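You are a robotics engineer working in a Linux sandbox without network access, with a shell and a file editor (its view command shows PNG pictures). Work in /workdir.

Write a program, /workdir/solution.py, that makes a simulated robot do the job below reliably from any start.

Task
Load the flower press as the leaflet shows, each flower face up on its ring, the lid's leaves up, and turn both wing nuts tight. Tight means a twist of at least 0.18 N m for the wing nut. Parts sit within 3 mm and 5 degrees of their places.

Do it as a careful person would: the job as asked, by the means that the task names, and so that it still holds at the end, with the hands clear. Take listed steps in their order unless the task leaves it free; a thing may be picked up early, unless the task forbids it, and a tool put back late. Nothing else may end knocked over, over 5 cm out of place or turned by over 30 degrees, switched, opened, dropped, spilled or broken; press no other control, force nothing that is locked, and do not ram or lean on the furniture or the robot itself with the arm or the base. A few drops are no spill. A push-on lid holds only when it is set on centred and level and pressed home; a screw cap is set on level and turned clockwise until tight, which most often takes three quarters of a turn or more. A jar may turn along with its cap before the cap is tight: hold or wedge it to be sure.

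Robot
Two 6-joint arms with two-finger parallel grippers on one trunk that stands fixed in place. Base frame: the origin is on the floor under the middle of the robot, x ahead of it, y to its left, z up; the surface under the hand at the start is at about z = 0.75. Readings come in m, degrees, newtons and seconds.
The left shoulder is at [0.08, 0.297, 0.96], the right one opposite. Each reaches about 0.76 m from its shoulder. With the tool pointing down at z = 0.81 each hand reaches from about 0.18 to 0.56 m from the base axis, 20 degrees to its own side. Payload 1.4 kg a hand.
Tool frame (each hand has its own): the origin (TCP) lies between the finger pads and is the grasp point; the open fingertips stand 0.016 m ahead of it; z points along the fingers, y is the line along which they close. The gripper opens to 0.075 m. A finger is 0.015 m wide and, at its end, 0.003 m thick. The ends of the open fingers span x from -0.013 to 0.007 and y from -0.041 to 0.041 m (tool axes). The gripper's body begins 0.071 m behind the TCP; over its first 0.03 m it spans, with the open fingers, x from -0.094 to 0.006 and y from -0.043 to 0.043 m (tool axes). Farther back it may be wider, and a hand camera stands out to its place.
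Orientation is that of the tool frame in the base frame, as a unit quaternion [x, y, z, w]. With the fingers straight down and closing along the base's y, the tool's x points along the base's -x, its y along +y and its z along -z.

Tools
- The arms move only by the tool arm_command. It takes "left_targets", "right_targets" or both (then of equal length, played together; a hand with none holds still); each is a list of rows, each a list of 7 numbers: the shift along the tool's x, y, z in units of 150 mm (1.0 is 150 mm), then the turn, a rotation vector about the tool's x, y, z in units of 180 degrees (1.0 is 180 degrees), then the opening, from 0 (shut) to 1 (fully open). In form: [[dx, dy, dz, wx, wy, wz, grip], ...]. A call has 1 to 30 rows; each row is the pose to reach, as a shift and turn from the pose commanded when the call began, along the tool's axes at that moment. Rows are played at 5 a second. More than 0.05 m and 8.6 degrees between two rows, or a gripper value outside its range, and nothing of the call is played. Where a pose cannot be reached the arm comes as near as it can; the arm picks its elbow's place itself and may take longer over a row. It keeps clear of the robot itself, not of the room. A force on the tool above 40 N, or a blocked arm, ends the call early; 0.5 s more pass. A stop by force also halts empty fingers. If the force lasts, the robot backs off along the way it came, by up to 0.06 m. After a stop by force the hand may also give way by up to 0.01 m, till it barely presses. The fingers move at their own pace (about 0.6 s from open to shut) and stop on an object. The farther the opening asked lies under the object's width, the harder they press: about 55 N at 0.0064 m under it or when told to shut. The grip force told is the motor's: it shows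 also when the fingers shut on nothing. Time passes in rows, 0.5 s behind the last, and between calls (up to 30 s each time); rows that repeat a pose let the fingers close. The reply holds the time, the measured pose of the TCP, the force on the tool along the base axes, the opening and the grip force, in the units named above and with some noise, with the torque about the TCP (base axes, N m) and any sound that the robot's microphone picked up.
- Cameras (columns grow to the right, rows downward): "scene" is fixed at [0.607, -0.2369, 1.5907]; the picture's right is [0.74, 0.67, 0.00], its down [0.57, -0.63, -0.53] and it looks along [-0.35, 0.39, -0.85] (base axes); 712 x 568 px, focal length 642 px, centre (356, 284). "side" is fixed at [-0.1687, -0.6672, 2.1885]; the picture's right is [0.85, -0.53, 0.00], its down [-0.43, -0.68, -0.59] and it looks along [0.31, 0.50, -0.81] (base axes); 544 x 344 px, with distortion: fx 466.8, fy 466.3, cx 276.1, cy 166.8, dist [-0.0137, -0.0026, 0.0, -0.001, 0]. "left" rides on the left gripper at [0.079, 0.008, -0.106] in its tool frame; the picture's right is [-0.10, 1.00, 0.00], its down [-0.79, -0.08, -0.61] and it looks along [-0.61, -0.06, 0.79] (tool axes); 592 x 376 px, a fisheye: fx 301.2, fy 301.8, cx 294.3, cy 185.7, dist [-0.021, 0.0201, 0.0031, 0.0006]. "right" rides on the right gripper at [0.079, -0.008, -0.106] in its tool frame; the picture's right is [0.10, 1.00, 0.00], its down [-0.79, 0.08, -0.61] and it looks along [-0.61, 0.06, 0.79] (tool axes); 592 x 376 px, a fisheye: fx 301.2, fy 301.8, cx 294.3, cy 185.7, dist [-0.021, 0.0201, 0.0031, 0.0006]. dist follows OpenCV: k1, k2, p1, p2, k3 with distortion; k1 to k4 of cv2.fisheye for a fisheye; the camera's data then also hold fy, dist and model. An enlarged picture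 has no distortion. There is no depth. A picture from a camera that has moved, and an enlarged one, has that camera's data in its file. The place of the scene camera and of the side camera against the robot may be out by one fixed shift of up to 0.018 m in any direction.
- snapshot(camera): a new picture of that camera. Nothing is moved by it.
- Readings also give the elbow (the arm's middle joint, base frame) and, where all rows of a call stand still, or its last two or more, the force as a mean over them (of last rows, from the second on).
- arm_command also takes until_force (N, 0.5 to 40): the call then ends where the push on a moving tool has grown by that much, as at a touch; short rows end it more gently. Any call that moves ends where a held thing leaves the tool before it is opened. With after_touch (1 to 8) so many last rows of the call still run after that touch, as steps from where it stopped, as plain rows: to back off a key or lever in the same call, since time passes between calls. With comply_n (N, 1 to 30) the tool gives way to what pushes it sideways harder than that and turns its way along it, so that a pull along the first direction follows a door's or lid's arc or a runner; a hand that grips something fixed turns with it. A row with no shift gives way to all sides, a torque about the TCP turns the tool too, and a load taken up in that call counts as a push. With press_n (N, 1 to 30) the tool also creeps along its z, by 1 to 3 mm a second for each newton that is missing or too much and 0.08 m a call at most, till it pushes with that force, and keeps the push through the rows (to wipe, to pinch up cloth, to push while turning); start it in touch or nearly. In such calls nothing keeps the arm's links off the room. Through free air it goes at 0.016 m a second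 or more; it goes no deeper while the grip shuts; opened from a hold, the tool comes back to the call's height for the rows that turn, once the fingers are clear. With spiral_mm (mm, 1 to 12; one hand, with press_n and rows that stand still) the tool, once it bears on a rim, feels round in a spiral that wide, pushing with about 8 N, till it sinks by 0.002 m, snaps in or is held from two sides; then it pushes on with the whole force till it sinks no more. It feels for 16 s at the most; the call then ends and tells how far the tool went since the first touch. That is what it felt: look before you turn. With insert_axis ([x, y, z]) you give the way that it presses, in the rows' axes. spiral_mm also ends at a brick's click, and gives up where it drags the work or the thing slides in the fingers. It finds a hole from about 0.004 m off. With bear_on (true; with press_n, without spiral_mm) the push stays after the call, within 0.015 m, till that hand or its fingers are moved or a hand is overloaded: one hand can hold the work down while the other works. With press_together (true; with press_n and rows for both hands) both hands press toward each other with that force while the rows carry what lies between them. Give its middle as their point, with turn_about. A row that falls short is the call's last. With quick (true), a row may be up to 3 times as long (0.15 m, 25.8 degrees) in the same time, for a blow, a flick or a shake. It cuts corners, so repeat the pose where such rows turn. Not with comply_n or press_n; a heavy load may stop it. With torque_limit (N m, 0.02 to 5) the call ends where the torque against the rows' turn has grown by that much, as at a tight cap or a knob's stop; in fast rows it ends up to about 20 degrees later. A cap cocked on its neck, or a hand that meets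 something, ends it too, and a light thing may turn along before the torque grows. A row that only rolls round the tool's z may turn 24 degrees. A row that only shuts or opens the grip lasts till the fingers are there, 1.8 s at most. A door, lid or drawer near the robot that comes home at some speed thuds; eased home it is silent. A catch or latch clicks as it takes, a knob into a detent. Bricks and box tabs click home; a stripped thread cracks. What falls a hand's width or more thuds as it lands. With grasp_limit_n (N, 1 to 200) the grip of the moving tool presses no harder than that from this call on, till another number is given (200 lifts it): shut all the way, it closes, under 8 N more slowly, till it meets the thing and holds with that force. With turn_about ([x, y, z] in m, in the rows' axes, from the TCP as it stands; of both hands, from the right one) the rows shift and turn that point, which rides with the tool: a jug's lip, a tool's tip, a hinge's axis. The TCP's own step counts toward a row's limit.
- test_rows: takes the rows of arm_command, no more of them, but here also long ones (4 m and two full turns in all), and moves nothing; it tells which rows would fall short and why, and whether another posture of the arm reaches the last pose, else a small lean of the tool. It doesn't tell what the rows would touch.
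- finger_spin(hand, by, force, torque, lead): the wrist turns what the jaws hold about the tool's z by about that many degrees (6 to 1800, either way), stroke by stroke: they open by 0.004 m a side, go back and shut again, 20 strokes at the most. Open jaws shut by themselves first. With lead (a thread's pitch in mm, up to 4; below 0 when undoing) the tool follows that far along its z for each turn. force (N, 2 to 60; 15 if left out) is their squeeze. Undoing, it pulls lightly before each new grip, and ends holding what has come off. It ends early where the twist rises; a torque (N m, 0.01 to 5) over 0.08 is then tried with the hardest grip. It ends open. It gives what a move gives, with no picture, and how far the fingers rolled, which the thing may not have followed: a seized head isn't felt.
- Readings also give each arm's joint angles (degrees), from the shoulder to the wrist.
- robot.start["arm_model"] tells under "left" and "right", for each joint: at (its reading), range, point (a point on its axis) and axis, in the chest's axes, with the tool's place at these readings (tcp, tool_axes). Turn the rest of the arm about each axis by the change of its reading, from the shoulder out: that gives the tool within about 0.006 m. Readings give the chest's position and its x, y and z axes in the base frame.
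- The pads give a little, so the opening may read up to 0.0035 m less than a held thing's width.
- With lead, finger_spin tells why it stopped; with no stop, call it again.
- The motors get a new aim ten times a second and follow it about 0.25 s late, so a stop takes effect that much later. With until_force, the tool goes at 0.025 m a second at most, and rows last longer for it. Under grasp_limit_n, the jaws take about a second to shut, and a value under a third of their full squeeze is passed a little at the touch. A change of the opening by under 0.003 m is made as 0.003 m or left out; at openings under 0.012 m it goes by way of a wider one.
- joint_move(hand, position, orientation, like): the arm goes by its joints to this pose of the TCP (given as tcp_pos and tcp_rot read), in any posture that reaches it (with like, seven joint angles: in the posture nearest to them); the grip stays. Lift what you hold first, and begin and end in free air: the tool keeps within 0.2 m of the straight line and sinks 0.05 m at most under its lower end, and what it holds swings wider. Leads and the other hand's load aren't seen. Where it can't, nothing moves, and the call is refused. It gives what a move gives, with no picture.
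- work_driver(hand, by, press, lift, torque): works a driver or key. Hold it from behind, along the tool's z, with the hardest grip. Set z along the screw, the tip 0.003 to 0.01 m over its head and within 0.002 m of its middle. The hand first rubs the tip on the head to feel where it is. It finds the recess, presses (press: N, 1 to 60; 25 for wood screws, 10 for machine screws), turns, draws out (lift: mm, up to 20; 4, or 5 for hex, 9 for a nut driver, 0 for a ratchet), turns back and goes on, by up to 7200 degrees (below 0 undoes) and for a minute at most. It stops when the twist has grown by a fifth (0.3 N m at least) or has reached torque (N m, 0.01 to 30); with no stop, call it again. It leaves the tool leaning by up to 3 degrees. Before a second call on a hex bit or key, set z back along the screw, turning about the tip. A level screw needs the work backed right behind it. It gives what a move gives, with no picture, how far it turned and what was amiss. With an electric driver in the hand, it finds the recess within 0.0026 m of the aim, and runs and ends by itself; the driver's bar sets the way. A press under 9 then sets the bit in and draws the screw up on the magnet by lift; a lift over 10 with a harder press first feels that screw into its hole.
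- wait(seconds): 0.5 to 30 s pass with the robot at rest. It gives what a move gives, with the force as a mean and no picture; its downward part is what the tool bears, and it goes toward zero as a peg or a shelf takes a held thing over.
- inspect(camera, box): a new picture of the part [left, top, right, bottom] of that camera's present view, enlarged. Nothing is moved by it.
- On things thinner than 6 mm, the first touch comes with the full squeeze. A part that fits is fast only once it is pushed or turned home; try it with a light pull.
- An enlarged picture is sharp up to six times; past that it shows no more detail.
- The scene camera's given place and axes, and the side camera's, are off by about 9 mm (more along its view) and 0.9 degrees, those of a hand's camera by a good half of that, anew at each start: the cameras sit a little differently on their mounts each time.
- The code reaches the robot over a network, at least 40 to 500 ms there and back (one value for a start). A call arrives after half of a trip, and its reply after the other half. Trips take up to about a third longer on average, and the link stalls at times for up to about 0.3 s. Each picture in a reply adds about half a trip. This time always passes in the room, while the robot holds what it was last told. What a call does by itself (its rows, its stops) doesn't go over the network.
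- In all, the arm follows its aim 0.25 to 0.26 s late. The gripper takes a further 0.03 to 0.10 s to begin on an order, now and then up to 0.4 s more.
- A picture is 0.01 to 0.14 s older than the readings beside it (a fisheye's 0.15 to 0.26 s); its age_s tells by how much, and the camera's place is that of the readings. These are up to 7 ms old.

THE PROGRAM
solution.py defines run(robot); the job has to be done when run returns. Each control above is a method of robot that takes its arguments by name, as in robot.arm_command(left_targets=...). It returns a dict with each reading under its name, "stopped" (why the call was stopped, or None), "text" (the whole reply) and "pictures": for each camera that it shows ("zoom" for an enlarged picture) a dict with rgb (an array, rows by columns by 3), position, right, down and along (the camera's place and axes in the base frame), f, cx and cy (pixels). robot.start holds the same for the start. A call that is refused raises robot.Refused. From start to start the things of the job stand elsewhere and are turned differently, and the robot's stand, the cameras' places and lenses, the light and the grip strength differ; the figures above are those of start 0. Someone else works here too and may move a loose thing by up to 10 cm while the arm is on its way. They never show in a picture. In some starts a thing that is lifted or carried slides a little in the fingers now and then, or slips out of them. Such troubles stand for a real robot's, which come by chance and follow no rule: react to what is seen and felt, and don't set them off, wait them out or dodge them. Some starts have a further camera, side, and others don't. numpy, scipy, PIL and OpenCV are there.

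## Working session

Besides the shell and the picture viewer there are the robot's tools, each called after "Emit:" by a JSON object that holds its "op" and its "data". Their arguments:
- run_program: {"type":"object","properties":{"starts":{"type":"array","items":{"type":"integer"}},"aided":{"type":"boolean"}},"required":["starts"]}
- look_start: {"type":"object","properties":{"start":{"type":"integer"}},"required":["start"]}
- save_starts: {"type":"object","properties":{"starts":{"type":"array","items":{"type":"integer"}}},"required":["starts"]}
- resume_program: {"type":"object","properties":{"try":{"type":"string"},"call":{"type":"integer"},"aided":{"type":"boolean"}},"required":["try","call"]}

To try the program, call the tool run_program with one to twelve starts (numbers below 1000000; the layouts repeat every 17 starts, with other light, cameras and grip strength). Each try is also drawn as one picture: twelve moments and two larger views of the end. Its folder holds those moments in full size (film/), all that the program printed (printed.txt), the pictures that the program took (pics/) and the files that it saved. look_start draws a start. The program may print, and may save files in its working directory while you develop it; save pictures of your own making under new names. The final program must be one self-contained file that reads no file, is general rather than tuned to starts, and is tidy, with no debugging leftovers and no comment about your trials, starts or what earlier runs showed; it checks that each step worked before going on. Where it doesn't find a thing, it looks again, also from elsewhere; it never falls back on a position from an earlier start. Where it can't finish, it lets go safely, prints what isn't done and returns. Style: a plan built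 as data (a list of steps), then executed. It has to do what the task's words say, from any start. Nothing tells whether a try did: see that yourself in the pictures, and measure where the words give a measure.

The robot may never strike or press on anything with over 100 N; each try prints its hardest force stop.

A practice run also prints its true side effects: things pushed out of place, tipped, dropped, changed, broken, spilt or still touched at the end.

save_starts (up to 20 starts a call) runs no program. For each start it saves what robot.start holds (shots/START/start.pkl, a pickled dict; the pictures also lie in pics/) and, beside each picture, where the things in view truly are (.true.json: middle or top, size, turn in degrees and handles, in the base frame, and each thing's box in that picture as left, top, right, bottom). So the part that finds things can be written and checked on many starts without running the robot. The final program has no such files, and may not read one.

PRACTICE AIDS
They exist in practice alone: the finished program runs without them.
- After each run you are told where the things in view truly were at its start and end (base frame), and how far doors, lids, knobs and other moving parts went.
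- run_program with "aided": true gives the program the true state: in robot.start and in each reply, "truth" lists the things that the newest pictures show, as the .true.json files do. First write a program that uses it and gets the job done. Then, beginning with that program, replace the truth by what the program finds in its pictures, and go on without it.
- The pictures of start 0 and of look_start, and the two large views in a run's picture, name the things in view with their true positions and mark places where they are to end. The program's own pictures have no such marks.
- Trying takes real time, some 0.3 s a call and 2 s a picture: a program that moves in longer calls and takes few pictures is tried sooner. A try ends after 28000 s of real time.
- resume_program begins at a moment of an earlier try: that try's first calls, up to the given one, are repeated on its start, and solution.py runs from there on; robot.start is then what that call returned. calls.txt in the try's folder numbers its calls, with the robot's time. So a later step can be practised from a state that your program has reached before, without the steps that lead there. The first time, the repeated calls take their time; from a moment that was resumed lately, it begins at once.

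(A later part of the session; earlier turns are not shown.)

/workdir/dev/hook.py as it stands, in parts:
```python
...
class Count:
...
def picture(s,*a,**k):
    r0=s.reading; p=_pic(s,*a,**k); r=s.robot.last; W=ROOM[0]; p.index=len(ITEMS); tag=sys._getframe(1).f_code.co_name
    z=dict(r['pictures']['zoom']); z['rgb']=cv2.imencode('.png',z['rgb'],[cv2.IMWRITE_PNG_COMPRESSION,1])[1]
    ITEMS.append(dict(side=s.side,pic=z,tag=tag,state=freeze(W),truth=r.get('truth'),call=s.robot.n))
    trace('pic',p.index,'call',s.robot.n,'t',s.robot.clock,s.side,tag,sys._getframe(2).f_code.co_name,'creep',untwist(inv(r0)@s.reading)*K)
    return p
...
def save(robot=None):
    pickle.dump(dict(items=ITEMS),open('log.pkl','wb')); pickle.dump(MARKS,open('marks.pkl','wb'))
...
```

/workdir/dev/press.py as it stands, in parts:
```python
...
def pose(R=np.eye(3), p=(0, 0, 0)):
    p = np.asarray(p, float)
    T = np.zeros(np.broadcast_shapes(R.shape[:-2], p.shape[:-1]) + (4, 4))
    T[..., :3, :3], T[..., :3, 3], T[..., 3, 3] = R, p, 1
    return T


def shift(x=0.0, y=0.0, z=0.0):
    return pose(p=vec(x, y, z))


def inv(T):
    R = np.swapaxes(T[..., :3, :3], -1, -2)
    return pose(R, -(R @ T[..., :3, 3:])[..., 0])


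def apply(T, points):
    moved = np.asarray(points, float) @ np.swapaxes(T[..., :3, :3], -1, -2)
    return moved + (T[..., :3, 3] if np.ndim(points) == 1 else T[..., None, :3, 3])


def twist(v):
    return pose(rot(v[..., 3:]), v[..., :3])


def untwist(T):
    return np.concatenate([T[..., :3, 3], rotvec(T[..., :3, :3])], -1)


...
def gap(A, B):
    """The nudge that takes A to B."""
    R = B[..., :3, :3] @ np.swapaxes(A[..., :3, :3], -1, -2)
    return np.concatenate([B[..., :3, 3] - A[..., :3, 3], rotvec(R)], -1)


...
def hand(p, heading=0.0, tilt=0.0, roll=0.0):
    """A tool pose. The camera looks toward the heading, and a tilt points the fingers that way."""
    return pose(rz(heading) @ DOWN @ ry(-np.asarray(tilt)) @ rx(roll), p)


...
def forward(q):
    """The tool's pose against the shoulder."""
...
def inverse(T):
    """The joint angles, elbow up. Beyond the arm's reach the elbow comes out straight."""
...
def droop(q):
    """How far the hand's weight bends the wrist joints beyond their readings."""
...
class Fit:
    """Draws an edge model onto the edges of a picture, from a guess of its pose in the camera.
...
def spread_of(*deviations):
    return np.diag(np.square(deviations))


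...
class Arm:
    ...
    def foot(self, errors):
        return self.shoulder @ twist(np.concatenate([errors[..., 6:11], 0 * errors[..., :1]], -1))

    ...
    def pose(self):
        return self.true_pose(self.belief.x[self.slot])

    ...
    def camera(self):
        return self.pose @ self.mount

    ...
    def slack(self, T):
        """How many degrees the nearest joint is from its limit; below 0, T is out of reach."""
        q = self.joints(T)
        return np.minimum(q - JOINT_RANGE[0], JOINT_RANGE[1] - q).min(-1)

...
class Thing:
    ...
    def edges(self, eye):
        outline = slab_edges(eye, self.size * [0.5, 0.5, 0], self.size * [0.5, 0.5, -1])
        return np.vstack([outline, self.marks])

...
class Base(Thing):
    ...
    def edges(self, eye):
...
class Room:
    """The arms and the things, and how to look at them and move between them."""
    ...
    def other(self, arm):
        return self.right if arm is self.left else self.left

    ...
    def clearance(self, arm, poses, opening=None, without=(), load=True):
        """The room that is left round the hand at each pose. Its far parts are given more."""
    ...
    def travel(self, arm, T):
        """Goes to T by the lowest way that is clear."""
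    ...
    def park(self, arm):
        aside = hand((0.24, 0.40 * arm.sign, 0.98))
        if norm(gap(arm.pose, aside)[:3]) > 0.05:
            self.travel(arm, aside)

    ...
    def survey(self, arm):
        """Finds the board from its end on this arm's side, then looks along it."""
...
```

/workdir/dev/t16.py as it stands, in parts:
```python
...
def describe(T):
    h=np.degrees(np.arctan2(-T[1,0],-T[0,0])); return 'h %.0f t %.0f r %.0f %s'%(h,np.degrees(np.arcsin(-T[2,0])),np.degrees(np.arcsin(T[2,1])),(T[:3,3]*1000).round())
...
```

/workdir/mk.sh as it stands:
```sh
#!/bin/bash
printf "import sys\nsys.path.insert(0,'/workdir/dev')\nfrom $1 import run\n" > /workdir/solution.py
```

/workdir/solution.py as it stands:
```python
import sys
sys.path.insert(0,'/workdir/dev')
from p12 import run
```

```bash
cd /workdir/dev && cat > e18.py <<'E'
from hook import *
import t16
def run(robot):
    robot=Count(robot); W=Room(robot); a=W.right
    try:
        W.survey(W.left); W.survey(a)
        poses=[hand((.593,-.3,.825),-76,-12,9),hand((.588,-.303,.829),-105,-12,0),hand((.59,-.24,.81),-76,45,0),hand((.588,-.303,.829),-105,-12,0),
               hand((.55,-.3,.85),-76,-12,0),hand((.5,-.3,.85),-90,-12,0),hand((.593,-.3,.825),-76,-12,9),hand((.56,-.22,.85),0,0,0),hand((.588,-.303,.829),-105,-12,0)]
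        for T in poses:
            W.travel(a,T); r=robot.last; q=r['right_joint angles']
            for k in range(2):
                p=a.picture(); guess=inv(a.camera)@W.board.pose
                f=max((Fit(p,W.board.edges,guess@shift(*o),spread_of(.01,.01,.005,.3,.3,.5),(30,20,12,8,5,3,2)) for o in ((0,0),(.01,0),(-.01,0),(0,.01),(0,-.01))),key=lambda f:f.match)
                c=(.17,-.35,0); print(t16.describe(a.pose),q,inverse(inv(a.shoulder)@a.reading).round(1),'m %.2f'%f.match,((apply(a.camera@f.pose,c)-apply(W.board.pose,c))*1000).round(1),untwist(inv(guess)@f.pose)[3:],r['right_contact_force'])
                robot.wait(seconds=1)
    finally: save()
E
cd .. && ./mk.sh e18
```

```text
(no output)
```

Emit:
{"op": "run_program", "data": {"starts": [49,32], "aided": true}}

```text
start 49: the program crashed; ended at 42 s after 15 calls; force stops 0; side effects: press cosmos is still touched; picture: runs/031_start49/film.png
truly, at the start (base frame, m): press base middle [0.547, 0.121, 0.784], turned -50.0 degrees; white blotting pad middle [0.342, 0.338, 0.777], turned -86.0 degrees; green blotting pad middle [0.437, 0.345, 0.777], turned -86.0 degrees; press lid middle [0.532, 0.352, 0.781], turned -86.0 degrees; pink cosmos middle [0.565, -0.152, 0.781], turned -86.0 degrees; yellow daisy middle [0.415, -0.163, 0.781], turned -86.0 degrees; purple aster middle [0.49, -0.157, 0.781], turned -86.0 degrees; wing nut middle [0.593, -0.239, 0.759], turned 13.0 degrees; wing nut middle [0.438, 0.079, 0.764], turned 32.0 degrees; blue project board middle [0.45, 0.11, 0.754], turned -86.0 degrees; slatted rest middle [0.437, 0.345, 0.767], turned -86.0 degrees; drying stand middle [0.49, -0.157, 0.769], turned -86.0 degrees
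truly, at the end (base frame, m): press base middle [0.547, 0.121, 0.784], turned -50.0 degrees; white blotting pad middle [0.342, 0.338, 0.777], turned -86.0 degrees; green blotting pad middle [0.437, 0.345, 0.777], turned -86.0 degrees; press lid middle [0.532, 0.352, 0.781], turned -86.0 degrees; pink cosmos middle [0.565, -0.152, 0.781], turned -86.0 degrees; yellow daisy middle [0.415, -0.163, 0.781], turned -86.0 degrees; purple aster middle [0.49, -0.157, 0.781], turned -86.0 degrees; wing nut middle [0.593, -0.239, 0.759], turned 13.0 degrees; wing nut middle [0.438, 0.079, 0.764], turned 32.0 degrees; drying stand middle [0.49, -0.157, 0.769], turned -86.0 degrees; slatted rest middle [0.437, 0.345, 0.767], turned -86.0 degrees; flower press leaflet middle [0.765, 0.05, 0.883], turned -90.0 degrees; blue project board middle [0.45, 0.11, 0.754], turned -86.0 degrees; statice sprig middle [0.591, 0.549, 0.793], turned 180.0 degrees; small cotton boll middle [0.587, 0.559, 0.788], turned 180.0 degrees; seed head middle [0.606, 0.546, 0.794], turned 180.0 degrees
Traceback (most recent call last):
  File "/workdir/dev/e18.py", line 10, in run
    W.travel(a,T); r=robot.last; q=r['right_joint angles']
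    ~~~~~~~~^^^^^
  File "/workdir/dev/press.py", line 998, in travel
    return arm.sweep(path)
           ~~~~~~~~~^^^^^^
  File "/workdir/dev/press.py", line 653, in sweep
    stopped = self.follow(np.concatenate([rows, rows[-1:], rows[-1:]]), quick=not self.held)
  File "/workdir/dev/press.py", line 643, in follow
    return self.send(np.array(commands), **options)
           ~~~~~~~~~^^^^^^^^^^^^^^^^^^^^^^^^^^^^^^^
  File "/workdir/dev/press.py", line 629, in send
    raise Setback(f"the {self.side} arm has fallen short of a pose")
press.Setback: the right arm has fallen short of a pose

start 32: the program ran to its end; ended at 97 s after 59 calls; force stops 0; side effects: none; picture: runs/031_start32/film.png
truly, at the start (base frame, m): press base middle [0.547, 0.121, 0.784], turned -50.0 degrees; white blotting pad middle [0.342, 0.338, 0.777], turned -86.0 degrees; green blotting pad middle [0.437, 0.345, 0.777], turned -86.0 degrees; press lid middle [0.532, 0.352, 0.781], turned -86.0 degrees; pink cosmos middle [0.565, -0.152, 0.781], turned -86.0 degrees; yellow daisy middle [0.415, -0.163, 0.781], turned -86.0 degrees; purple aster middle [0.49, -0.157, 0.781], turned -86.0 degrees; wing nut middle [0.593, -0.239, 0.759], turned 13.0 degrees; wing nut middle [0.438, 0.079, 0.764], turned 32.0 degrees; blue project board middle [0.45, 0.11, 0.754], turned -86.0 degrees; slatted rest middle [0.437, 0.345, 0.767], turned -86.0 degrees; drying stand middle [0.49, -0.157, 0.769], turned -86.0 degrees
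truly, at the end (base frame, m): press base middle [0.547, 0.121, 0.784], turned -50.0 degrees; white blotting pad middle [0.342, 0.338, 0.777], turned -86.0 degrees; green blotting pad middle [0.437, 0.345, 0.777], turned -86.0 degrees; press lid middle [0.532, 0.352, 0.781], turned -86.0 degrees; pink cosmos middle [0.567, -0.154, 0.781], turned -87.0 degrees; yellow daisy middle [0.415, -0.163, 0.781], turned -86.0 degrees; purple aster middle [0.49, -0.157, 0.781], turned -86.0 degrees; wing nut middle [0.614, -0.273, 0.755], turned 25.0 degrees; wing nut middle [0.438, 0.079, 0.764], turned 32.0 degrees; drying stand middle [0.49, -0.157, 0.769], turned -86.0 degrees; slatted rest middle [0.437, 0.345, 0.767], turned -86.0 degrees; flower press leaflet middle [0.765, 0.05, 0.883], turned -90.0 degrees; statice sprig middle [0.591, 0.549, 0.793], turned 180.0 degrees; blue project board middle [0.45, 0.11, 0.754], turned -86.0 degrees; small cotton boll middle [0.587, 0.559, 0.788], turned 180.0 degrees; seed head middle [0.606, 0.546, 0.794], turned 180.0 degrees
 -1.3 -0.9] [ 0.11 -0.01 -0.06] [3.4, 0.5, -0.9]
h -85 t 44 r 11 [ 625. -224.  804.] [17.3, 64.7, 0.0, 50.3, 49.2, 137.1, 90.9] [ 17.3  64.9  49.6  49.9 -47.2 -91.1] m 1.00 [ 2.5 -1.3 -0.4] [ 0.2   0.18 -0.29] [0.7, -0.3, 0.1]
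h -85 t 44 r 11 [ 625. -224.  804.] [17.3, 64.7, 0.0, 50.3, 49.2, 137.1, 90.9] [ 17.3  65.   49.6  49.9 -47.2 -91.1] m 1.00 [ 2.6 -1.3 -0.4] [ 0.2   0.18 -0.29] [0.7, -0.3, 0.1]
h -102 t -17 r 9 [ 620. -294.  823.] [-8.5, 58.3, 0.0, 58.3, 47.2, 75.0, 95.9] [ -8.5  58.4  57.9  47.5  15.  -96. ] m 1.00 [ 2. -0. -1.] [ 0.11 -0.01  0.01] [1.5, -0.1, -0.3]
h -102 t -17 r 9 [ 620. -294.  823.] [-8.5, 58.3, 0.0, 58.3, 47.2, 75.0, 95.9] [ -8.5  58.4  57.9  47.5  15.  -96. ] m 1.00 [ 1.9 -0.  -1. ] [ 0.1  -0.01  0.03] [1.5, -0.1, -0.3]
h -73 t -12 r 9 [ 574. -291.  838.] [-8.0, 58.5, 0.0, 52.2, 60.6, 77.2, 66.1] [ -8.   58.7  51.8  60.8  12.8 -66.2] m 1.00 [ 3.2  1.5 -1.1] [ 0.17 -0.01  0.08] [-1.3, 0.2, 1.0]
h -73 t -12 r 9 [ 574. -291.  838.] [-8.0, 58.5, 0.0, 52.2, 60.6, 77.2, 66.1] [ -8.   58.7  51.8  60.9  12.8 -66.2] m 1.00 [ 3.5  1.6 -1.5] [ 0.22 -0.01  0.1 ] [-1.3, 0.2, 1.0]
h -87 t -13 r 9 [ 526. -296.  838.] [-10.2, 41.3, 0.0, 83.9, 43.0, 76.5, 78.5] [-10.1  41.3  84.2  43.3  13.5 -78.6] m 1.00 [-3.  -0.4 -2.8] [ 0.32 -0.   -0.21] [-1.4, 0.0, 1.7]
h -87 t -13 r 9 [ 526. -296.  837.] [-10.2, 41.3, 0.0, 83.9, 43.0, 76.5, 78.5] [-10.1  41.3  84.2  43.2  13.5 -78.6] m 1.00 [ 0.5 -0.7 -2.1] [ 0.32 -0.01 -0.22] [-1.4, 0.0, 1.7]
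h -72 t -9 r 3 [ 583. -288.  810.] [-6.1, 72.1, 0.0, 30.2, 75.0, 81.5, 66.0] [ -6.2  73.1  28.8  73.9   8.4 -66.1] m 0.72 [-3.9 -8.6  0.9] [-0.01 -0.01 -0.04] [-6.6, 0.6, 1.0]
h -71 t -8 r 6 [ 594. -288.  807.] [-6.1, 72.1, 0.0, 30.2, 75.0, 81.5, 66.0] [ -6.1  73.3  29.2  70.5   8.7 -65.1] m 0.90 [16.5 -4.1  1.2] [-0.03 -0.01  0.02] [-6.6, 0.6, 1.0]
h 1 t 4 r 1 [ 558. -216.  834.] [9.2, 65.7, 0.0, 35.6, 68.8, 90.5, 7.5] [ 9.2 66.3 34.3 69.5 -0.5 -7.6] m 1.00 [9.7 2.3 1.7] [ 0.13 -0.02  0.11] [2.7, 0.8, 0.4]
h 1 t 4 r 1 [ 558. -216.  834.] [9.2, 65.7, 0.0, 35.6, 68.8, 90.5, 7.5] [ 9.2 66.3 34.4 69.5 -0.5 -7.6] m 1.00 [9.7 2.3 1.7] [ 0.12 -0.02  0.1 ] [2.7, 0.8, 0.4]
h -104 t -15 r 4 [ 602. -296.  821.] [-8.6, 59.0, 0.0, 55.9, 54.5, 76.9, 95.7] [ -8.6  59.1  55.5  54.9  13.1 -95.8] m 1.00 [ 3.  -1.  -1.5] [ 0.16  0.   -0.14] [1.2, 0.0, -0.3]
h -104 t -15 r 4 [ 602. -296.  821.] [-8.6, 59.0, 0.0, 55.9, 54.5, 76.9, 95.7] [ -8.6  59.1  55.5  54.9  13.1 -95.8] m 1.00 [ 3.1 -0.8 -1.9] [ 0.19  0.   -0.12] [1.2, 0.0, -0.3]
```

```bash
cd /workdir && cat runs/031_start32/printed.txt | cut -c1-220; cat runs/031_start32/calls.txt | sed -n 14,60p | tr '\n' ';'; grep -a 'STOP\|sound\|hear' runs/031_start*/trace.txt; tail -3 runs/031_start49/calls.txt
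```

```text
h -70 t -8 r 15 [ 626. -277.  834.] [-5.7, 71.8, 0.0, 25.5, 65.2, 77.4, 65.8] [ -5.7  72.4  26.2  66.   12.6 -66. ] m 0.29 [ 11.1 -21.4   1.9] [-0.03 -0.03 -0.3 ] [-10.1, 4.5, 4.7]
h -70 t -13 r 9 [ 600. -269.  790.] [-5.7, 71.8, 0.0, 25.5, 65.2, 77.4, 65.8] [ -5.6  74.1  33.1  64.7  14.3 -65.5] m 0.82 [ 2.  -8.9  1.7] [-0.14 -0.03 -0.41] [-10.1, 4.5, 4.7]
h -101 t -18 r 10 [ 628. -289.  811.] [-8.1, 60.0, 0.0, 58.2, 44.2, 74.3, 96.2] [ -8.1  60.1  58.   44.2  15.7 -96.3] m 0.73 [-0.1 -0.9 -1.3] [0.11 0.   0.01] [3.4, 0.5, -0.9]
h -101 t -18 r 10 [ 626. -289.  810.] [-8.1, 60.0, 0.0, 58.2, 44.2, 74.3, 96.2] [ -8.2  60.1  58.3  44.3  15.7 -96.3] m 1.00 [ 2.6 -1.3 -0.9] [ 0.11 -0.01 -0.06] [3.4, 0.5, -0.9]
h -85 t 44 r 11 [ 625. -224.  804.] [17.3, 64.7, 0.0, 50.3, 49.2, 137.1, 90.9] [ 17.3  64.9  49.6  49.9 -47.2 -91.1] m 1.00 [ 2.5 -1.3 -0.4] [ 0.2   0.18 -0.29] [0.7, -0.3, 0.1]
h -85 t 44 r 11 [ 625. -224.  804.] [17.3, 64.7, 0.0, 50.3, 49.2, 137.1, 90.9] [ 17.3  65.   49.6  49.9 -47.2 -91.1] m 1.00 [ 2.6 -1.3 -0.4] [ 0.2   0.18 -0.29] [0.7, -0.3, 0.1]
h -102 t -17 r 9 [ 620. -294.  823.] [-8.5, 58.3, 0.0, 58.3, 47.2, 75.0, 95.9] [ -8.5  58.4  57.9  47.5  15.  -96. ] m 1.00 [ 2. -0. -1.] [ 0.11 -0.01  0.01] [1.5, -0.1, -0.3]
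h -102 t -17 r 9 [ 620. -294.  823.] [-8.5, 58.3, 0.0, 58.3, 47.2, 75.0, 95.9] [ -8.5  58.4  57.9  47.5  15.  -96. ] m 1.00 [ 1.9 -0.  -1. ] [ 0.1  -0.01  0.03] [1.5, -0.1, -0.3]
h -73 t -12 r 9 [ 574. -291.  838.] [-8.0, 58.5, 0.0, 52.2, 60.6, 77.2, 66.1] [ -8.   58.7  51.8  60.8  12.8 -66.2] m 1.00 [ 3.2  1.5 -1.1] [ 0.17 -0.01  0.08] [-1.3, 0.2, 1.0]
h -73 t -12 r 9 [ 574. -291.  838.] [-8.0, 58.5, 0.0, 52.2, 60.6, 77.2, 66.1] [ -8.   58.7  51.8  60.9  12.8 -66.2] m 1.00 [ 3.5  1.6 -1.5] [ 0.22 -0.01  0.1 ] [-1.3, 0.2, 1.0]
h -87 t -13 r 9 [ 526. -296.  838.] [-10.2, 41.3, 0.0, 83.9, 43.0, 76.5, 78.5] [-10.1  41.3  84.2  43.3  13.5 -78.6] m 1.00 [-3.  -0.4 -2.8] [ 0.32 -0.   -0.21] [-1.4, 0.0, 1.7]
h -87 t -13 r 9 [ 526. -296.  837.] [-10.2, 41.3, 0.0, 83.9, 43.0, 76.5, 78.5] [-10.1  41.3  84.2  43.2  13.5 -78.6] m 1.00 [ 0.5 -0.7 -2.1] [ 0.32 -0.01 -0.22] [-1.4, 0.0, 1.7]
h -72 t -9 r 3 [ 583. -288.  810.] [-6.1, 72.1, 0.0, 30.2, 75.0, 81.5, 66.0] [ -6.2  73.1  28.8  73.9   8.4 -66.1] m 0.72 [-3.9 -8.6  0.9] [-0.01 -0.01 -0.04] [-6.6, 0.6, 1.0]
h -71 t -8 r 6 [ 594. -288.  807.] [-6.1, 72.1, 0.0, 30.2, 75.0, 81.5, 66.0] [ -6.1  73.3  29.2  70.5   8.7 -65.1] m 0.90 [16.5 -4.1  1.2] [-0.03 -0.01  0.02] [-6.6, 0.6, 1.0]
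h 1 t 4 r 1 [ 558. -216.  834.] [9.2, 65.7, 0.0, 35.6, 68.8, 90.5, 7.5] [ 9.2 66.3 34.3 69.5 -0.5 -7.6] m 1.00 [9.7 2.3 1.7] [ 0.13 -0.02  0.11] [2.7, 0.8, 0.4]
h 1 t 4 r 1 [ 558. -216.  834.] [9.2, 65.7, 0.0, 35.6, 68.8, 90.5, 7.5] [ 9.2 66.3 34.4 69.5 -0.5 -7.6] m 1.00 [9.7 2.3 1.7] [ 0.12 -0.02  0.1 ] [2.7, 0.8, 0.4]
h -104 t -15 r 4 [ 602. -296.  821.] [-8.6, 59.0, 0.0, 55.9, 54.5, 76.9, 95.7] [ -8.6  59.1  55.5  54.9  13.1 -95.8] m 1.00 [ 3.  -1.  -1.5] [ 0.16  0.   -0.14] [1.2, 0.0, -0.3]
h -104 t -15 r 4 [ 602. -296.  821.] [-8.6, 59.0, 0.0, 55.9, 54.5, 76.9, 95.7] [ -8.6  59.1  55.5  54.9  13.1 -95.8] m 1.00 [ 3.1 -0.8 -1.9] [ 0.19  0.   -0.12] [1.2, 0.0, -0.3]
14 38.0 s inspect;15 43.0 s arm_command;16 43.3 s inspect;17 45.0 s wait;18 45.1 s inspect;19 47.0 s wait;20 48.7 s arm_command;21 49.1 s inspect;22 50.9 s wait;23 51.0 s inspect;24 52.8 s wait;25 55.2 s arm_command;26 55.5 s inspect;27 57.4 s wait;28 57.4 s inspect;29 59.3 s wait;30 61.6 s arm_command;31 62.0 s inspect;32 63.9 s wait;33 63.9 s inspect;34 65.8 s wait;35 67.5 s arm_command;36 67.9 s inspect;37 69.8 s wait;38 69.8 s inspect;39 71.7 s wait;40 73.0 s arm_command;41 73.4 s inspect;42 75.3 s wait;43 75.4 s inspect;44 77.2 s wait;45 78.8 s arm_command;46 79.1 s inspect;47 80.9 s wait;48 81.0 s inspect;49 82.9 s wait;50 85.5 s arm_command;51 85.8 s inspect;52 87.7 s wait;53 87.7 s inspect;54 89.5 s wait;55 92.5 s arm_command;56 92.9 s inspect;57 94.7 s wait;58 94.8 s inspect;59 96.6 s wait;runs/031_start32/trace.txt:   call 17 STOP stopped (right hand): the arm was blocked (hand on something outside); the commanded pose is now the measured one
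13 37.5 s arm_command
14 37.9 s inspect
15 41.9 s arm_command
```

View /workdir/runs/031_start49/film.png

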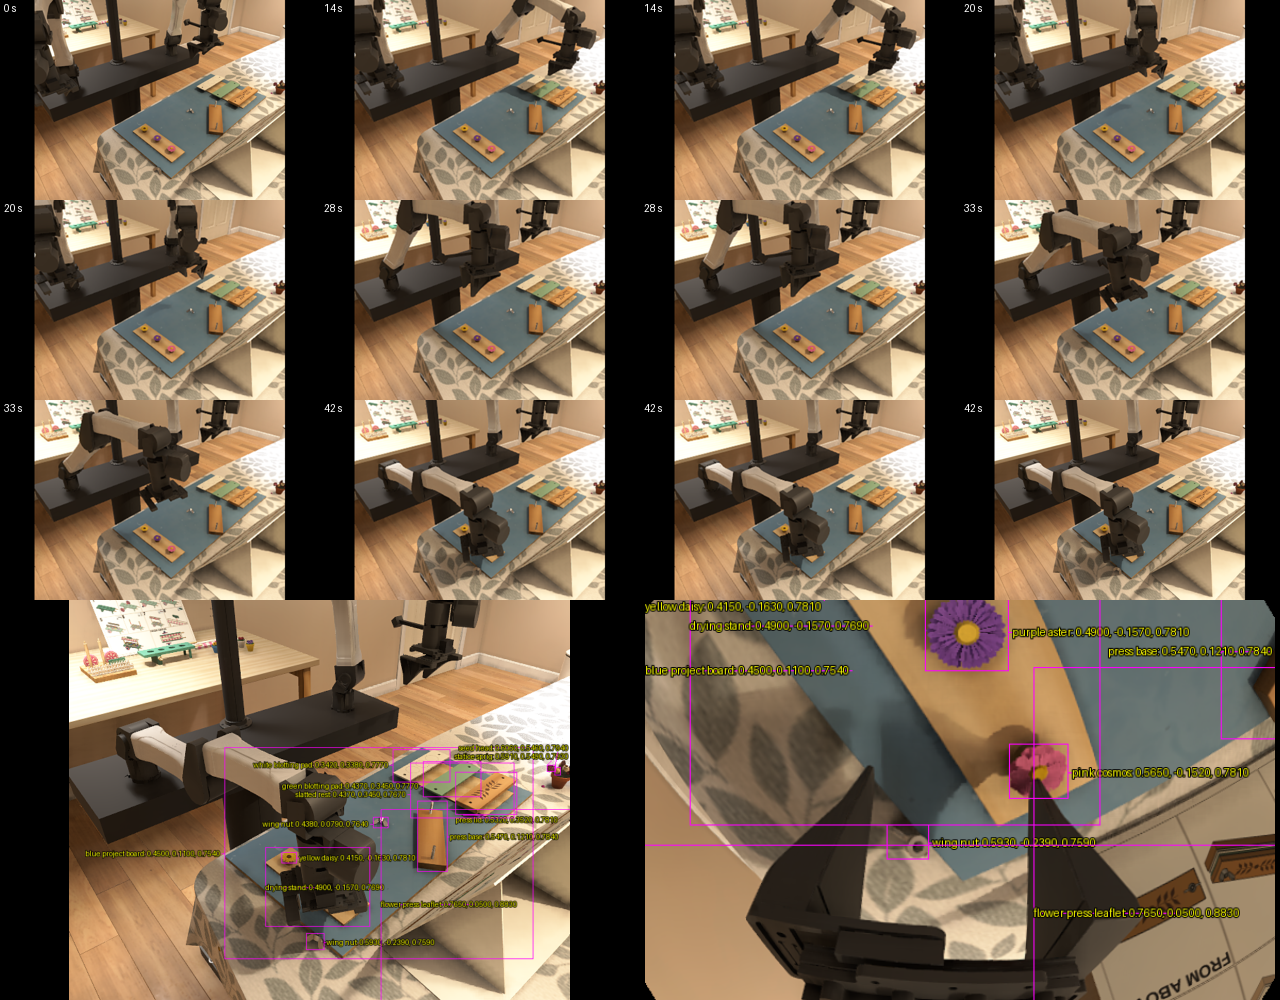

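```bash
cd /workdir/dev && cat > e18.py <<'E'
from hook import *
import t16
def run(robot):
    robot=Count(robot); W=Room(robot); out=[]
    try:
        W.survey(W.left); W.survey(W.right)
        for a in (W.right,W.left):
            W.park(W.other(a))
            def model(eye):
                E=[W.board.edges(eye)]
                for t in W.plates:
                    if t.known:
                        X=inv(W.board.pose)@t.pose; e=t.edges(apply(inv(X),eye)); E.append(np.column_stack([apply(X,e[:,:3]),e[:,3:6]@X[:3,:3].T,e[:,6:]]))
                return np.vstack(E)
            for bend in (90,70,58,50,44,39,34,39,50,70):
                q2=np.arange(20,80,.5); best=None
                for j1 in (-20,-25,-30,-15,-35,-10,-40):
                    q=np.stack([j1*a.sign+0*q2,q2,bend+0*q2,174-q2-bend,0*q2,0*q2+(70 if a is W.right else -70)*(1 if W.board.pose[1,3]*a.sign<.2 else -1)],-1)
                    e=W.belief.x[a.slot]; T=a.foot(e)@forward(q+e[:6]+droop(q))@twist(e[11:]); i=abs(T[:,2,3]-.855).argmin()
                    if W.clearance(a,T[i][None])[0]>.01 and a.slack(T[i])>2: best=T[i]; break
                if best is None: print('none',bend); continue
                W.travel(a,best); r=robot.last; q=r[a.side+'_joint angles']; time.sleep(.7)
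                p=a.picture(); guess=inv(a.camera)@W.board.pose
                f=max((Fit(p,model,guess@shift(*o),spread_of(.01,.01,.005,1,1,1),(30,20,12,8,5,3,2)) for o in ((0,0),(.008,0),(-.008,0))),key=lambda f:f.match)
                true=W.board.pose@inv(f.pose)@inv(a.mount)
                print(a.side[0],np.round(q)[[0,1,3,4,6]],'m %.2f s %.2f'%(f.match,f.seen),'tool true-believed',gap(a.pose,true)*K,'aim miss',(gap(best,a.pose)*K)[:3].round(),flush=True)
    finally: save()
E
cd .. && ./mk.sh e18
```

```text
(no output)
```

Emit:
{"op": "run_program", "data": {"starts": [49,41,42]}}

```text
start 49: the program ran to its end; ended at 94 s after 55 calls; force stops 0; side effects: none; picture: runs/032_start49/film.png
truly, at the start (base frame, m): press base middle [0.547, 0.121, 0.784], turned -50.0 degrees; white blotting pad middle [0.342, 0.338, 0.777], turned -86.0 degrees; green blotting pad middle [0.437, 0.345, 0.777], turned -86.0 degrees; press lid middle [0.532, 0.352, 0.781], turned -86.0 degrees; pink cosmos middle [0.565, -0.152, 0.781], turned -86.0 degrees; yellow daisy middle [0.415, -0.163, 0.781], turned -86.0 degrees; purple aster middle [0.49, -0.157, 0.781], turned -86.0 degrees; wing nut middle [0.593, -0.239, 0.759], turned 13.0 degrees; wing nut middle [0.438, 0.079, 0.764], turned 32.0 degrees; blue project board middle [0.45, 0.11, 0.754], turned -86.0 degrees; slatted rest middle [0.437, 0.345, 0.767], turned -86.0 degrees; drying stand middle [0.49, -0.157, 0.769], turned -86.0 degrees
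truly, at the end (base frame, m): press base middle [0.547, 0.121, 0.784], turned -50.0 degrees; white blotting pad middle [0.342, 0.338, 0.777], turned -86.0 degrees; green blotting pad middle [0.437, 0.345, 0.777], turned -86.0 degrees; press lid middle [0.532, 0.352, 0.781], turned -86.0 degrees; pink cosmos middle [0.565, -0.152, 0.781], turned -86.0 degrees; yellow daisy middle [0.415, -0.163, 0.781], turned -86.0 degrees; purple aster middle [0.49, -0.157, 0.781], turned -86.0 degrees; wing nut middle [0.593, -0.239, 0.759], turned 13.0 degrees; wing nut middle [0.438, 0.079, 0.764], turned 32.0 degrees; blue project board middle [0.45, 0.11, 0.754], turned -86.0 degrees; slatted rest middle [0.437, 0.345, 0.767], turned -86.0 degrees; flower press leaflet middle [0.765, 0.05, 0.883], turned -90.0 degrees; drying stand middle [0.49, -0.157, 0.769], turned -86.0 degrees; statice sprig middle [0.591, 0.549, 0.793], turned 180.0 degrees; seed head middle [0.606, 0.546, 0.794], turned 180.0 degrees; label sheet middle [0.762, 0.463, 0.758], turned 179.0 degrees
r [ 20.  32.  90.  52. -70.] m 0.95 s 0.11 tool true-believed [ 4.27  1.76 -4.62 -0.31 -0.96 -0.09] aim miss [-1. -1.  3.]
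r [ 20.  44.  70.  59. -70.] m 0.93 s 0.10 tool true-believed [ 1.19 -0.8  -2.67 -0.35 -1.03 -0.18] aim miss [-1. -1. -0.]
r [ 20.  52.  58.  65. -70.] m 0.91 s 0.09 tool true-believed [-0.61 -2.02 -2.06 -0.41 -1.03 -0.19] aim miss [ 1.  0. -1.]
r [ 20.  56.  50.  68. -70.] m 0.93 s 0.09 tool true-believed [-0.46 -3.1  -0.55 -0.04 -0.24 -0.05] aim miss [ 0. -0.  2.]
r [ 20.  60.  44.  71. -70.] m 0.88 s 0.09 tool true-believed [-3.21 -2.8  -2.28 -0.37 -0.96 -0.09] aim miss [ 0. -0. -1.]
r [ 20.  61.  40.  73. -70.] m 0.88 s 0.09 tool true-believed [-3.49 -4.51 -1.24 -0.02 -0.22 -0.08] aim miss [1. 0. 1.]
r [ 20.  64.  33.  74. -70.] m 0.91 s 0.10 tool true-believed [-7.26 -6.05 -0.99  0.2  -0.92 -0.08] aim miss [10.  5.  5.]
r [ 20.  63.  37.  74. -70.] m 0.87 s 0.09 tool true-believed [-6.55 -1.71 -3.39 -0.4  -0.84  0.13] aim miss [-3. -3. -5.]
r [ 20.  56.  49.  68. -70.] m 0.92 s 0.09 tool true-believed [-2.94 -1.43 -2.37 -0.49 -0.96 -0.04] aim miss [1. 1. 6.]
r [ 20.  43.  71.  59. -70.] m 0.91 s 0.11 tool true-believed [ 0.2  -0.58  0.49 -0.09 -0.29  0.16] aim miss [-2. -0.  3.]
l [ 20.  34.  90.  50. -70.] m 0.90 s 0.36 tool true-believed [ 0.84  0.84 -0.19 -0.5  -0.14 -0.01] aim miss [-1. -2. -1.]
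l [ 20.  45.  71.  58. -70.] m 0.85 s 0.25 tool true-believed [ 1.36  0.23 -0.75 -0.05  0.32 -0.03] aim miss [-1.  1. -1.]
l [ 20.  52.  59.  63. -70.] m 0.87 s 0.26 tool true-believed [ 0.38  0.16 -0.91 -0.12  0.19 -0.09] aim miss [-3.  1. -3.]
l [ 20.  57.  51.  67. -70.] m 0.96 s 0.26 tool true-believed [ 0.01 -0.6  -0.94 -0.01  0.14 -0.19] aim miss [-2.  0. -3.]
l [ 20.  60.  44.  70. -70.] m 0.95 s 0.25 tool true-believed [-0.65 -0.71 -1.12  0.01  0.15 -0.16] aim miss [-1.  0. -5.]
l [ 20.  63.  38.  73. -70.] m 0.92 s 0.26 tool true-believed [-1.44 -0.57 -1.24  0.1  -0.39 -0.09] aim miss [ 0. -0.  0.]
l [ 20.  65.  35.  75. -70.] m 0.89 s 0.26 tool true-believed [-1.66 -0.39 -1.51  0.16 -0.52 -0.02] aim miss [-1.  1. -3.]
l [ 20.  63.  38.  73. -70.] m 0.91 s 0.25 tool true-believed [-1.3  -0.35 -1.71  0.2  -0.22 -0.13] aim miss [-0. -0. -2.]
l [ 20.  56.  51.  66. -70.] m 0.96 s 0.26 tool true-believed [-0.09 -0.05 -1.31 -0.    0.19 -0.05] aim miss [ 2. -1.  3.]
l [ 20.  45.  71.  58. -70.] m 0.85 s 0.25 tool true-believed [ 1.18  0.95 -1.01 -0.05  0.35  0.06] aim miss [-1. -1. -4.]

start 41: the program ran to its end; ended at 96 s after 55 calls; force stops 0; side effects: none; picture: runs/032_start41/film.png
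truly, at the start (base frame, m): press base middle [0.51, 0.006, 0.784], turned 166.0 degrees; white blotting pad middle [0.375, 0.275, 0.777], turned -90.0 degrees; green blotting pad middle [0.47, 0.275, 0.777], turned -90.0 degrees; press lid middle [0.565, 0.275, 0.781], turned -90.0 degrees; pink cosmos middle [0.56, -0.23, 0.781], turned -90.0 degrees; yellow daisy middle [0.41, -0.23, 0.781], turned -90.0 degrees; purple aster middle [0.485, -0.23, 0.781], turned -90.0 degrees; wing nut middle [0.635, 0.135, 0.762], turned 125.0 degrees; wing nut middle [0.408, 0.149, 0.764], turned -145.0 degrees; drying stand middle [0.485, -0.23, 0.769], turned -90.0 degrees; blue project board middle [0.465, 0.04, 0.754], turned -90.0 degrees; slatted rest middle [0.47, 0.275, 0.767], turned -90.0 degrees; statice sprig middle [0.591, 0.499, 0.793], turned 180.0 degrees; small cotton boll middle [0.587, 0.509, 0.788], turned 180.0 degrees; bunny tail middle [0.604, 0.523, 0.799], turned 180.0 degrees; seed head middle [0.606, 0.496, 0.794], turned 180.0 degrees
truly, at the end (base frame, m): press base middle [0.51, 0.006, 0.784], turned 166.0 degrees; white blotting pad middle [0.375, 0.275, 0.777], turned -90.0 degrees; green blotting pad middle [0.47, 0.275, 0.777], turned -90.0 degrees; press lid middle [0.565, 0.275, 0.781], turned -90.0 degrees; pink cosmos middle [0.56, -0.23, 0.781], turned -90.0 degrees; yellow daisy middle [0.41, -0.23, 0.781], turned -90.0 degrees; purple aster middle [0.485, -0.23, 0.781], turned -90.0 degrees; wing nut middle [0.635, 0.135, 0.762], turned 125.0 degrees; wing nut middle [0.408, 0.149, 0.764], turned -145.0 degrees; slatted rest middle [0.47, 0.275, 0.767], turned -90.0 degrees; blue project board middle [0.465, 0.04, 0.754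], turned -90.0 degrees; flower press leaflet middle [0.765, 0.0, 0.883], turned -90.0 degrees; statice sprig middle [0.591, 0.499, 0.793], turned 180.0 degrees; seed head middle [0.606, 0.496, 0.794], turned 180.0 degrees; small cotton boll middle [0.587, 0.509, 0.788], turned 180.0 degrees; straw flower middle [0.62, 0.504, 0.799], turned 180.0 degrees
r [ 20.  33.  90.  51. -70.] m 0.91 s 0.07 tool true-believed [ -8.95  -1.85 -13.11   0.27  -0.02   0.18] aim miss [-2. -0.  2.]
r [ 20.  45.  70.  59. -70.] m 0.76 s 0.09 tool true-believed [ 0.16  3.98 -0.89  0.34 -0.19  0.26] aim miss [-3. -2. -0.]
r [ 20.  52.  58.  64. -70.] m 0.73 s 0.10 tool true-believed [ 0.65  2.53 -1.73  0.29 -0.04  0.06] aim miss [-2.  0. -1.]
r [ 20.  57.  50.  68. -70.] m 0.99 s 0.09 tool true-believed [ 0.83  3.09 -2.17  0.26  0.15  0.13] aim miss [-1. -0. -1.]
r [ 20.  60.  43.  71. -70.] m 0.99 s 0.10 tool true-believed [ 0.16  1.53 -2.54  0.39 -0.02  0.2 ] aim miss [ 1.  0. -2.]
r [ 20.  62.  38.  74. -70.] m 0.84 s 0.11 tool true-believed [ 0.24  3.64 -2.01  0.08  0.09  0.07] aim miss [ 0. -0.  2.]
r [ 20.  65.  34.  75. -70.] m 0.80 s 0.11 tool true-believed [-0.09 -0.62 -2.47  0.45 -0.13  0.12] aim miss [-0.  1.  2.]
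r [ 20.  62.  38.  73. -70.] m 0.79 s 0.11 tool true-believed [-0.43  0.57 -2.15  0.25 -0.14  0.2 ] aim miss [ 1. -0.  1.]
r [ 20.  56.  50.  67. -70.] m 0.74 s 0.10 tool true-believed [ 0.09 -1.06 -1.68  0.23 -0.15 -0.03] aim miss [-1.  1.  2.]
r [ 20.  45.  70.  58. -70.] m 0.74 s 0.10 tool true-believed [ 1.59  2.18 -1.44  0.34  0.12  0.05] aim miss [-1.  2.  3.]
l [ 21.  34.  89.  51. -70.] m 0.90 s 0.51 tool true-believed [ 0.91  0.38 -0.19 -0.07 -0.12  0.11] aim miss [-0. -5.  1.]
l [ 20.  45.  70.  59. -70.] m 0.88 s 0.42 tool true-believed [ 0.05 -1.81 -0.19 -0.02 -0.03 -0.18] aim miss [-1.  0.  1.]
l [ 20.  52.  59.  63. -70.] m 0.84 s 0.35 tool true-believed [-0.01 -1.45 -0.48  0.05  0.04 -0.14] aim miss [-1.  3. -2.]
l [ 20.  56.  51.  67. -70.] m 0.79 s 0.32 tool true-believed [-0.08  0.66 -0.69  0.06 -0.13  0.11] aim miss [-2.  2. -3.]
l [ 20.  60.  44.  70. -70.] m 0.82 s 0.30 tool true-believed [-0.14  0.87 -0.7   0.06 -0.12  0.17] aim miss [-2.  1. -4.]
l [ 20.  62.  40.  72. -70.] m 0.85 s 0.30 tool true-believed [-0.53 -0.11 -1.03  0.02 -0.17  0.04] aim miss [-2.  0. -4.]
l [ 20.  66.  33.  76. -70.] m 0.86 s 0.29 tool true-believed [-0.61  0.28 -1.18  0.04 -0.14  0.1 ] aim miss [-1.  1. -5.]
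l [ 20.  63.  39.  72. -70.] m 0.86 s 0.30 tool true-believed [-0.4   0.52 -1.26  0.08 -0.1   0.1 ] aim miss [-0. -0. -2.]
l [ 20.  57.  49.  68. -70.] m 0.83 s 0.32 tool true-believed [ 0.08  0.56 -0.96  0.08  0.    0.11] aim miss [ 3. -1.  1.]
l [ 20.  45.  71.  58. -70.] m 0.86 s 0.42 tool true-believed [ 0.49 -1.71 -0.29  0.05  0.15 -0.24] aim miss [1. 2. 3.]

start 42: the program ran to its end; ended at 101 s after 55 calls; force stops 0; side effects: none; picture: runs/032_start42/film.png
truly, at the start (base frame, m): press base middle [0.501, 0.034, 0.784], turned 73.0 degrees; white blotting pad middle [0.387, 0.344, 0.777], turned -92.0 degrees; green blotting pad middle [0.482, 0.341, 0.777], turned -92.0 degrees; press lid middle [0.576, 0.339, 0.781], turned -92.0 degrees; pink cosmos middle [0.558, -0.166, 0.781], turned -92.0 degrees; yellow daisy middle [0.408, -0.162, 0.781], turned -92.0 degrees; purple aster middle [0.483, -0.164, 0.781], turned -92.0 degrees; wing nut middle [0.336, -0.101, 0.764], turned 93.0 degrees; wing nut middle [0.288, 0.051, 0.758], turned -119.0 degrees; blue project board middle [0.47, 0.107, 0.754], turned -92.0 degrees; drying stand middle [0.483, -0.164, 0.769], turned -92.0 degrees; slatted rest middle [0.482, 0.341, 0.767], turned -92.0 degrees
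truly, at the end (base frame, m): press base middle [0.501, 0.034, 0.784], turned 73.0 degrees; white blotting pad middle [0.387, 0.344, 0.777], turned -92.0 degrees; green blotting pad middle [0.482, 0.341, 0.777], turned -92.0 degrees; press lid middle [0.576, 0.339, 0.781], turned -92.0 degrees; pink cosmos middle [0.558, -0.166, 0.781], turned -92.0 degrees; yellow daisy middle [0.408, -0.162, 0.781], turned -92.0 degrees; purple aster middle [0.483, -0.164, 0.781], turned -92.0 degrees; wing nut middle [0.336, -0.101, 0.764], turned 93.0 degrees; wing nut middle [0.288, 0.051, 0.758], turned -119.0 degrees; blue project board middle [0.47, 0.107, 0.754], turned -92.0 degrees; slatted rest middle [0.482, 0.341, 0.767], turned -92.0 degrees; flower press leaflet middle [0.765, 0.05, 0.883], turned -90.0 degrees; drying stand middle [0.483, -0.164, 0.769], turned -92.0 degrees; seed head middle [0.606, 0.546, 0.794], turned 180.0 degrees; statice sprig middle [0.591, 0.549, 0.793], turned 180.0 degrees; label sheet middle [0.762, 0.463, 0.758], turned 179.0 degrees
r [ 20.  33.  89.  51. -70.] m 0.89 s 0.17 tool true-believed [-0.64 -0.93  1.06 -0.14 -0.53  0.  ] aim miss [ 2. -1.  4.]
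r [ 20.  45.  70.  59. -70.] m 0.73 s 0.16 tool true-believed [ 2.67  0.97 -1.16 -0.75  0.31  0.94] aim miss [-0.  0.  2.]
r [ 20.  51.  58.  65. -70.] m 0.97 s 0.15 tool true-believed [-1.01 -2.61  0.08  0.12 -0.52 -0.03] aim miss [-1.  1.  1.]
r [ 20.  56.  51.  68. -70.] m 0.96 s 0.13 tool true-believed [-2.31 -0.66  1.03 -0.25 -0.63 -0.05] aim miss [-0.  0.  1.]
r [ 20.  59.  44.  71. -70.] m 0.98 s 0.12 tool true-believed [-1.83 -0.83  0.81 -0.2  -0.51 -0.01] aim miss [1. 0. 1.]
r [ 20.  61.  39.  74. -70.] m 0.99 s 0.12 tool true-believed [-1.92 -0.78  0.07 -0.14 -0.5   0.06] aim miss [1. 0. 2.]
r [ 20.  64.  34.  76. -70.] m 1.00 s 0.12 tool true-believed [-1.8  -1.42 -0.1  -0.16 -0.44  0.02] aim miss [1. 1. 2.]
r [ 20.  62.  39.  73. -70.] m 0.99 s 0.12 tool true-believed [-2.12 -1.12 -0.2  -0.22 -0.48 -0.01] aim miss [ 0.  0. -4.]
r [ 20.  56.  50.  68. -70.] m 0.96 s 0.13 tool true-believed [-2.47 -0.34  0.48 -0.3  -0.55  0.01] aim miss [2. 0. 4.]
r [ 20.  45.  70.  59. -70.] m 0.95 s 0.16 tool true-believed [-1.26 -1.2   0.1  -0.04 -0.42  0.06] aim miss [0. 1. 1.]
l [ 20.  34.  90.  50. -70.] m 0.94 s 0.31 tool true-believed [ 1.01  2.71  0.33 -0.22  0.13  0.23] aim miss [ 2.  0. -1.]
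l [ 20.  46.  70.  59. -70.] m 0.84 s 0.26 tool true-believed [ 0.69  2.72 -0.37 -0.24  0.12  0.2 ] aim miss [ 1. -1. -1.]
l [ 20.  53.  58.  64. -70.] m 0.89 s 0.24 tool true-believed [ 0.71  0.49 -0.54  0.26  0.49  0.02] aim miss [ 0.  0. -2.]
l [ 20.  56.  50.  67. -70.] m 0.87 s 0.21 tool true-believed [ 1.11  2.13 -1.04  0.2   0.46  0.18] aim miss [-0. -1.  0.]
l [ 20.  60.  45.  70. -70.] m 0.85 s 0.19 tool true-believed [-0.71  1.21 -0.66 -0.08  0.11  0.02] aim miss [-1.  0. -1.]
l [ 20.  62.  40.  72. -70.] m 0.83 s 0.19 tool true-believed [-1.13  1.6  -0.67 -0.1   0.16  0.05] aim miss [-2.  0. -1.]
l [ 20.  66.  33.  76. -70.] m 0.88 s 0.18 tool true-believed [-1.72  2.37 -0.95 -0.3   0.02  0.01] aim miss [ 1. -0. -1.]
l [ 20.  63.  39.  73. -70.] m 0.86 s 0.18 tool true-believed [-1.03  1.43 -1.05  0.04  0.23  0.01] aim miss [-2.  0. -6.]
l [ 20.  56.  51.  67. -70.] m 0.85 s 0.22 tool true-believed [ 0.88  1.94 -1.63  0.05  0.49  0.11] aim miss [-1. -0. -1.]
l [ 20.  46.  69.  58. -70.] m 0.80 s 0.26 tool true-believed [ 0.71  0.96 -0.56  0.09  0.33  0.04] aim miss [ 4. -1.  1.]
```

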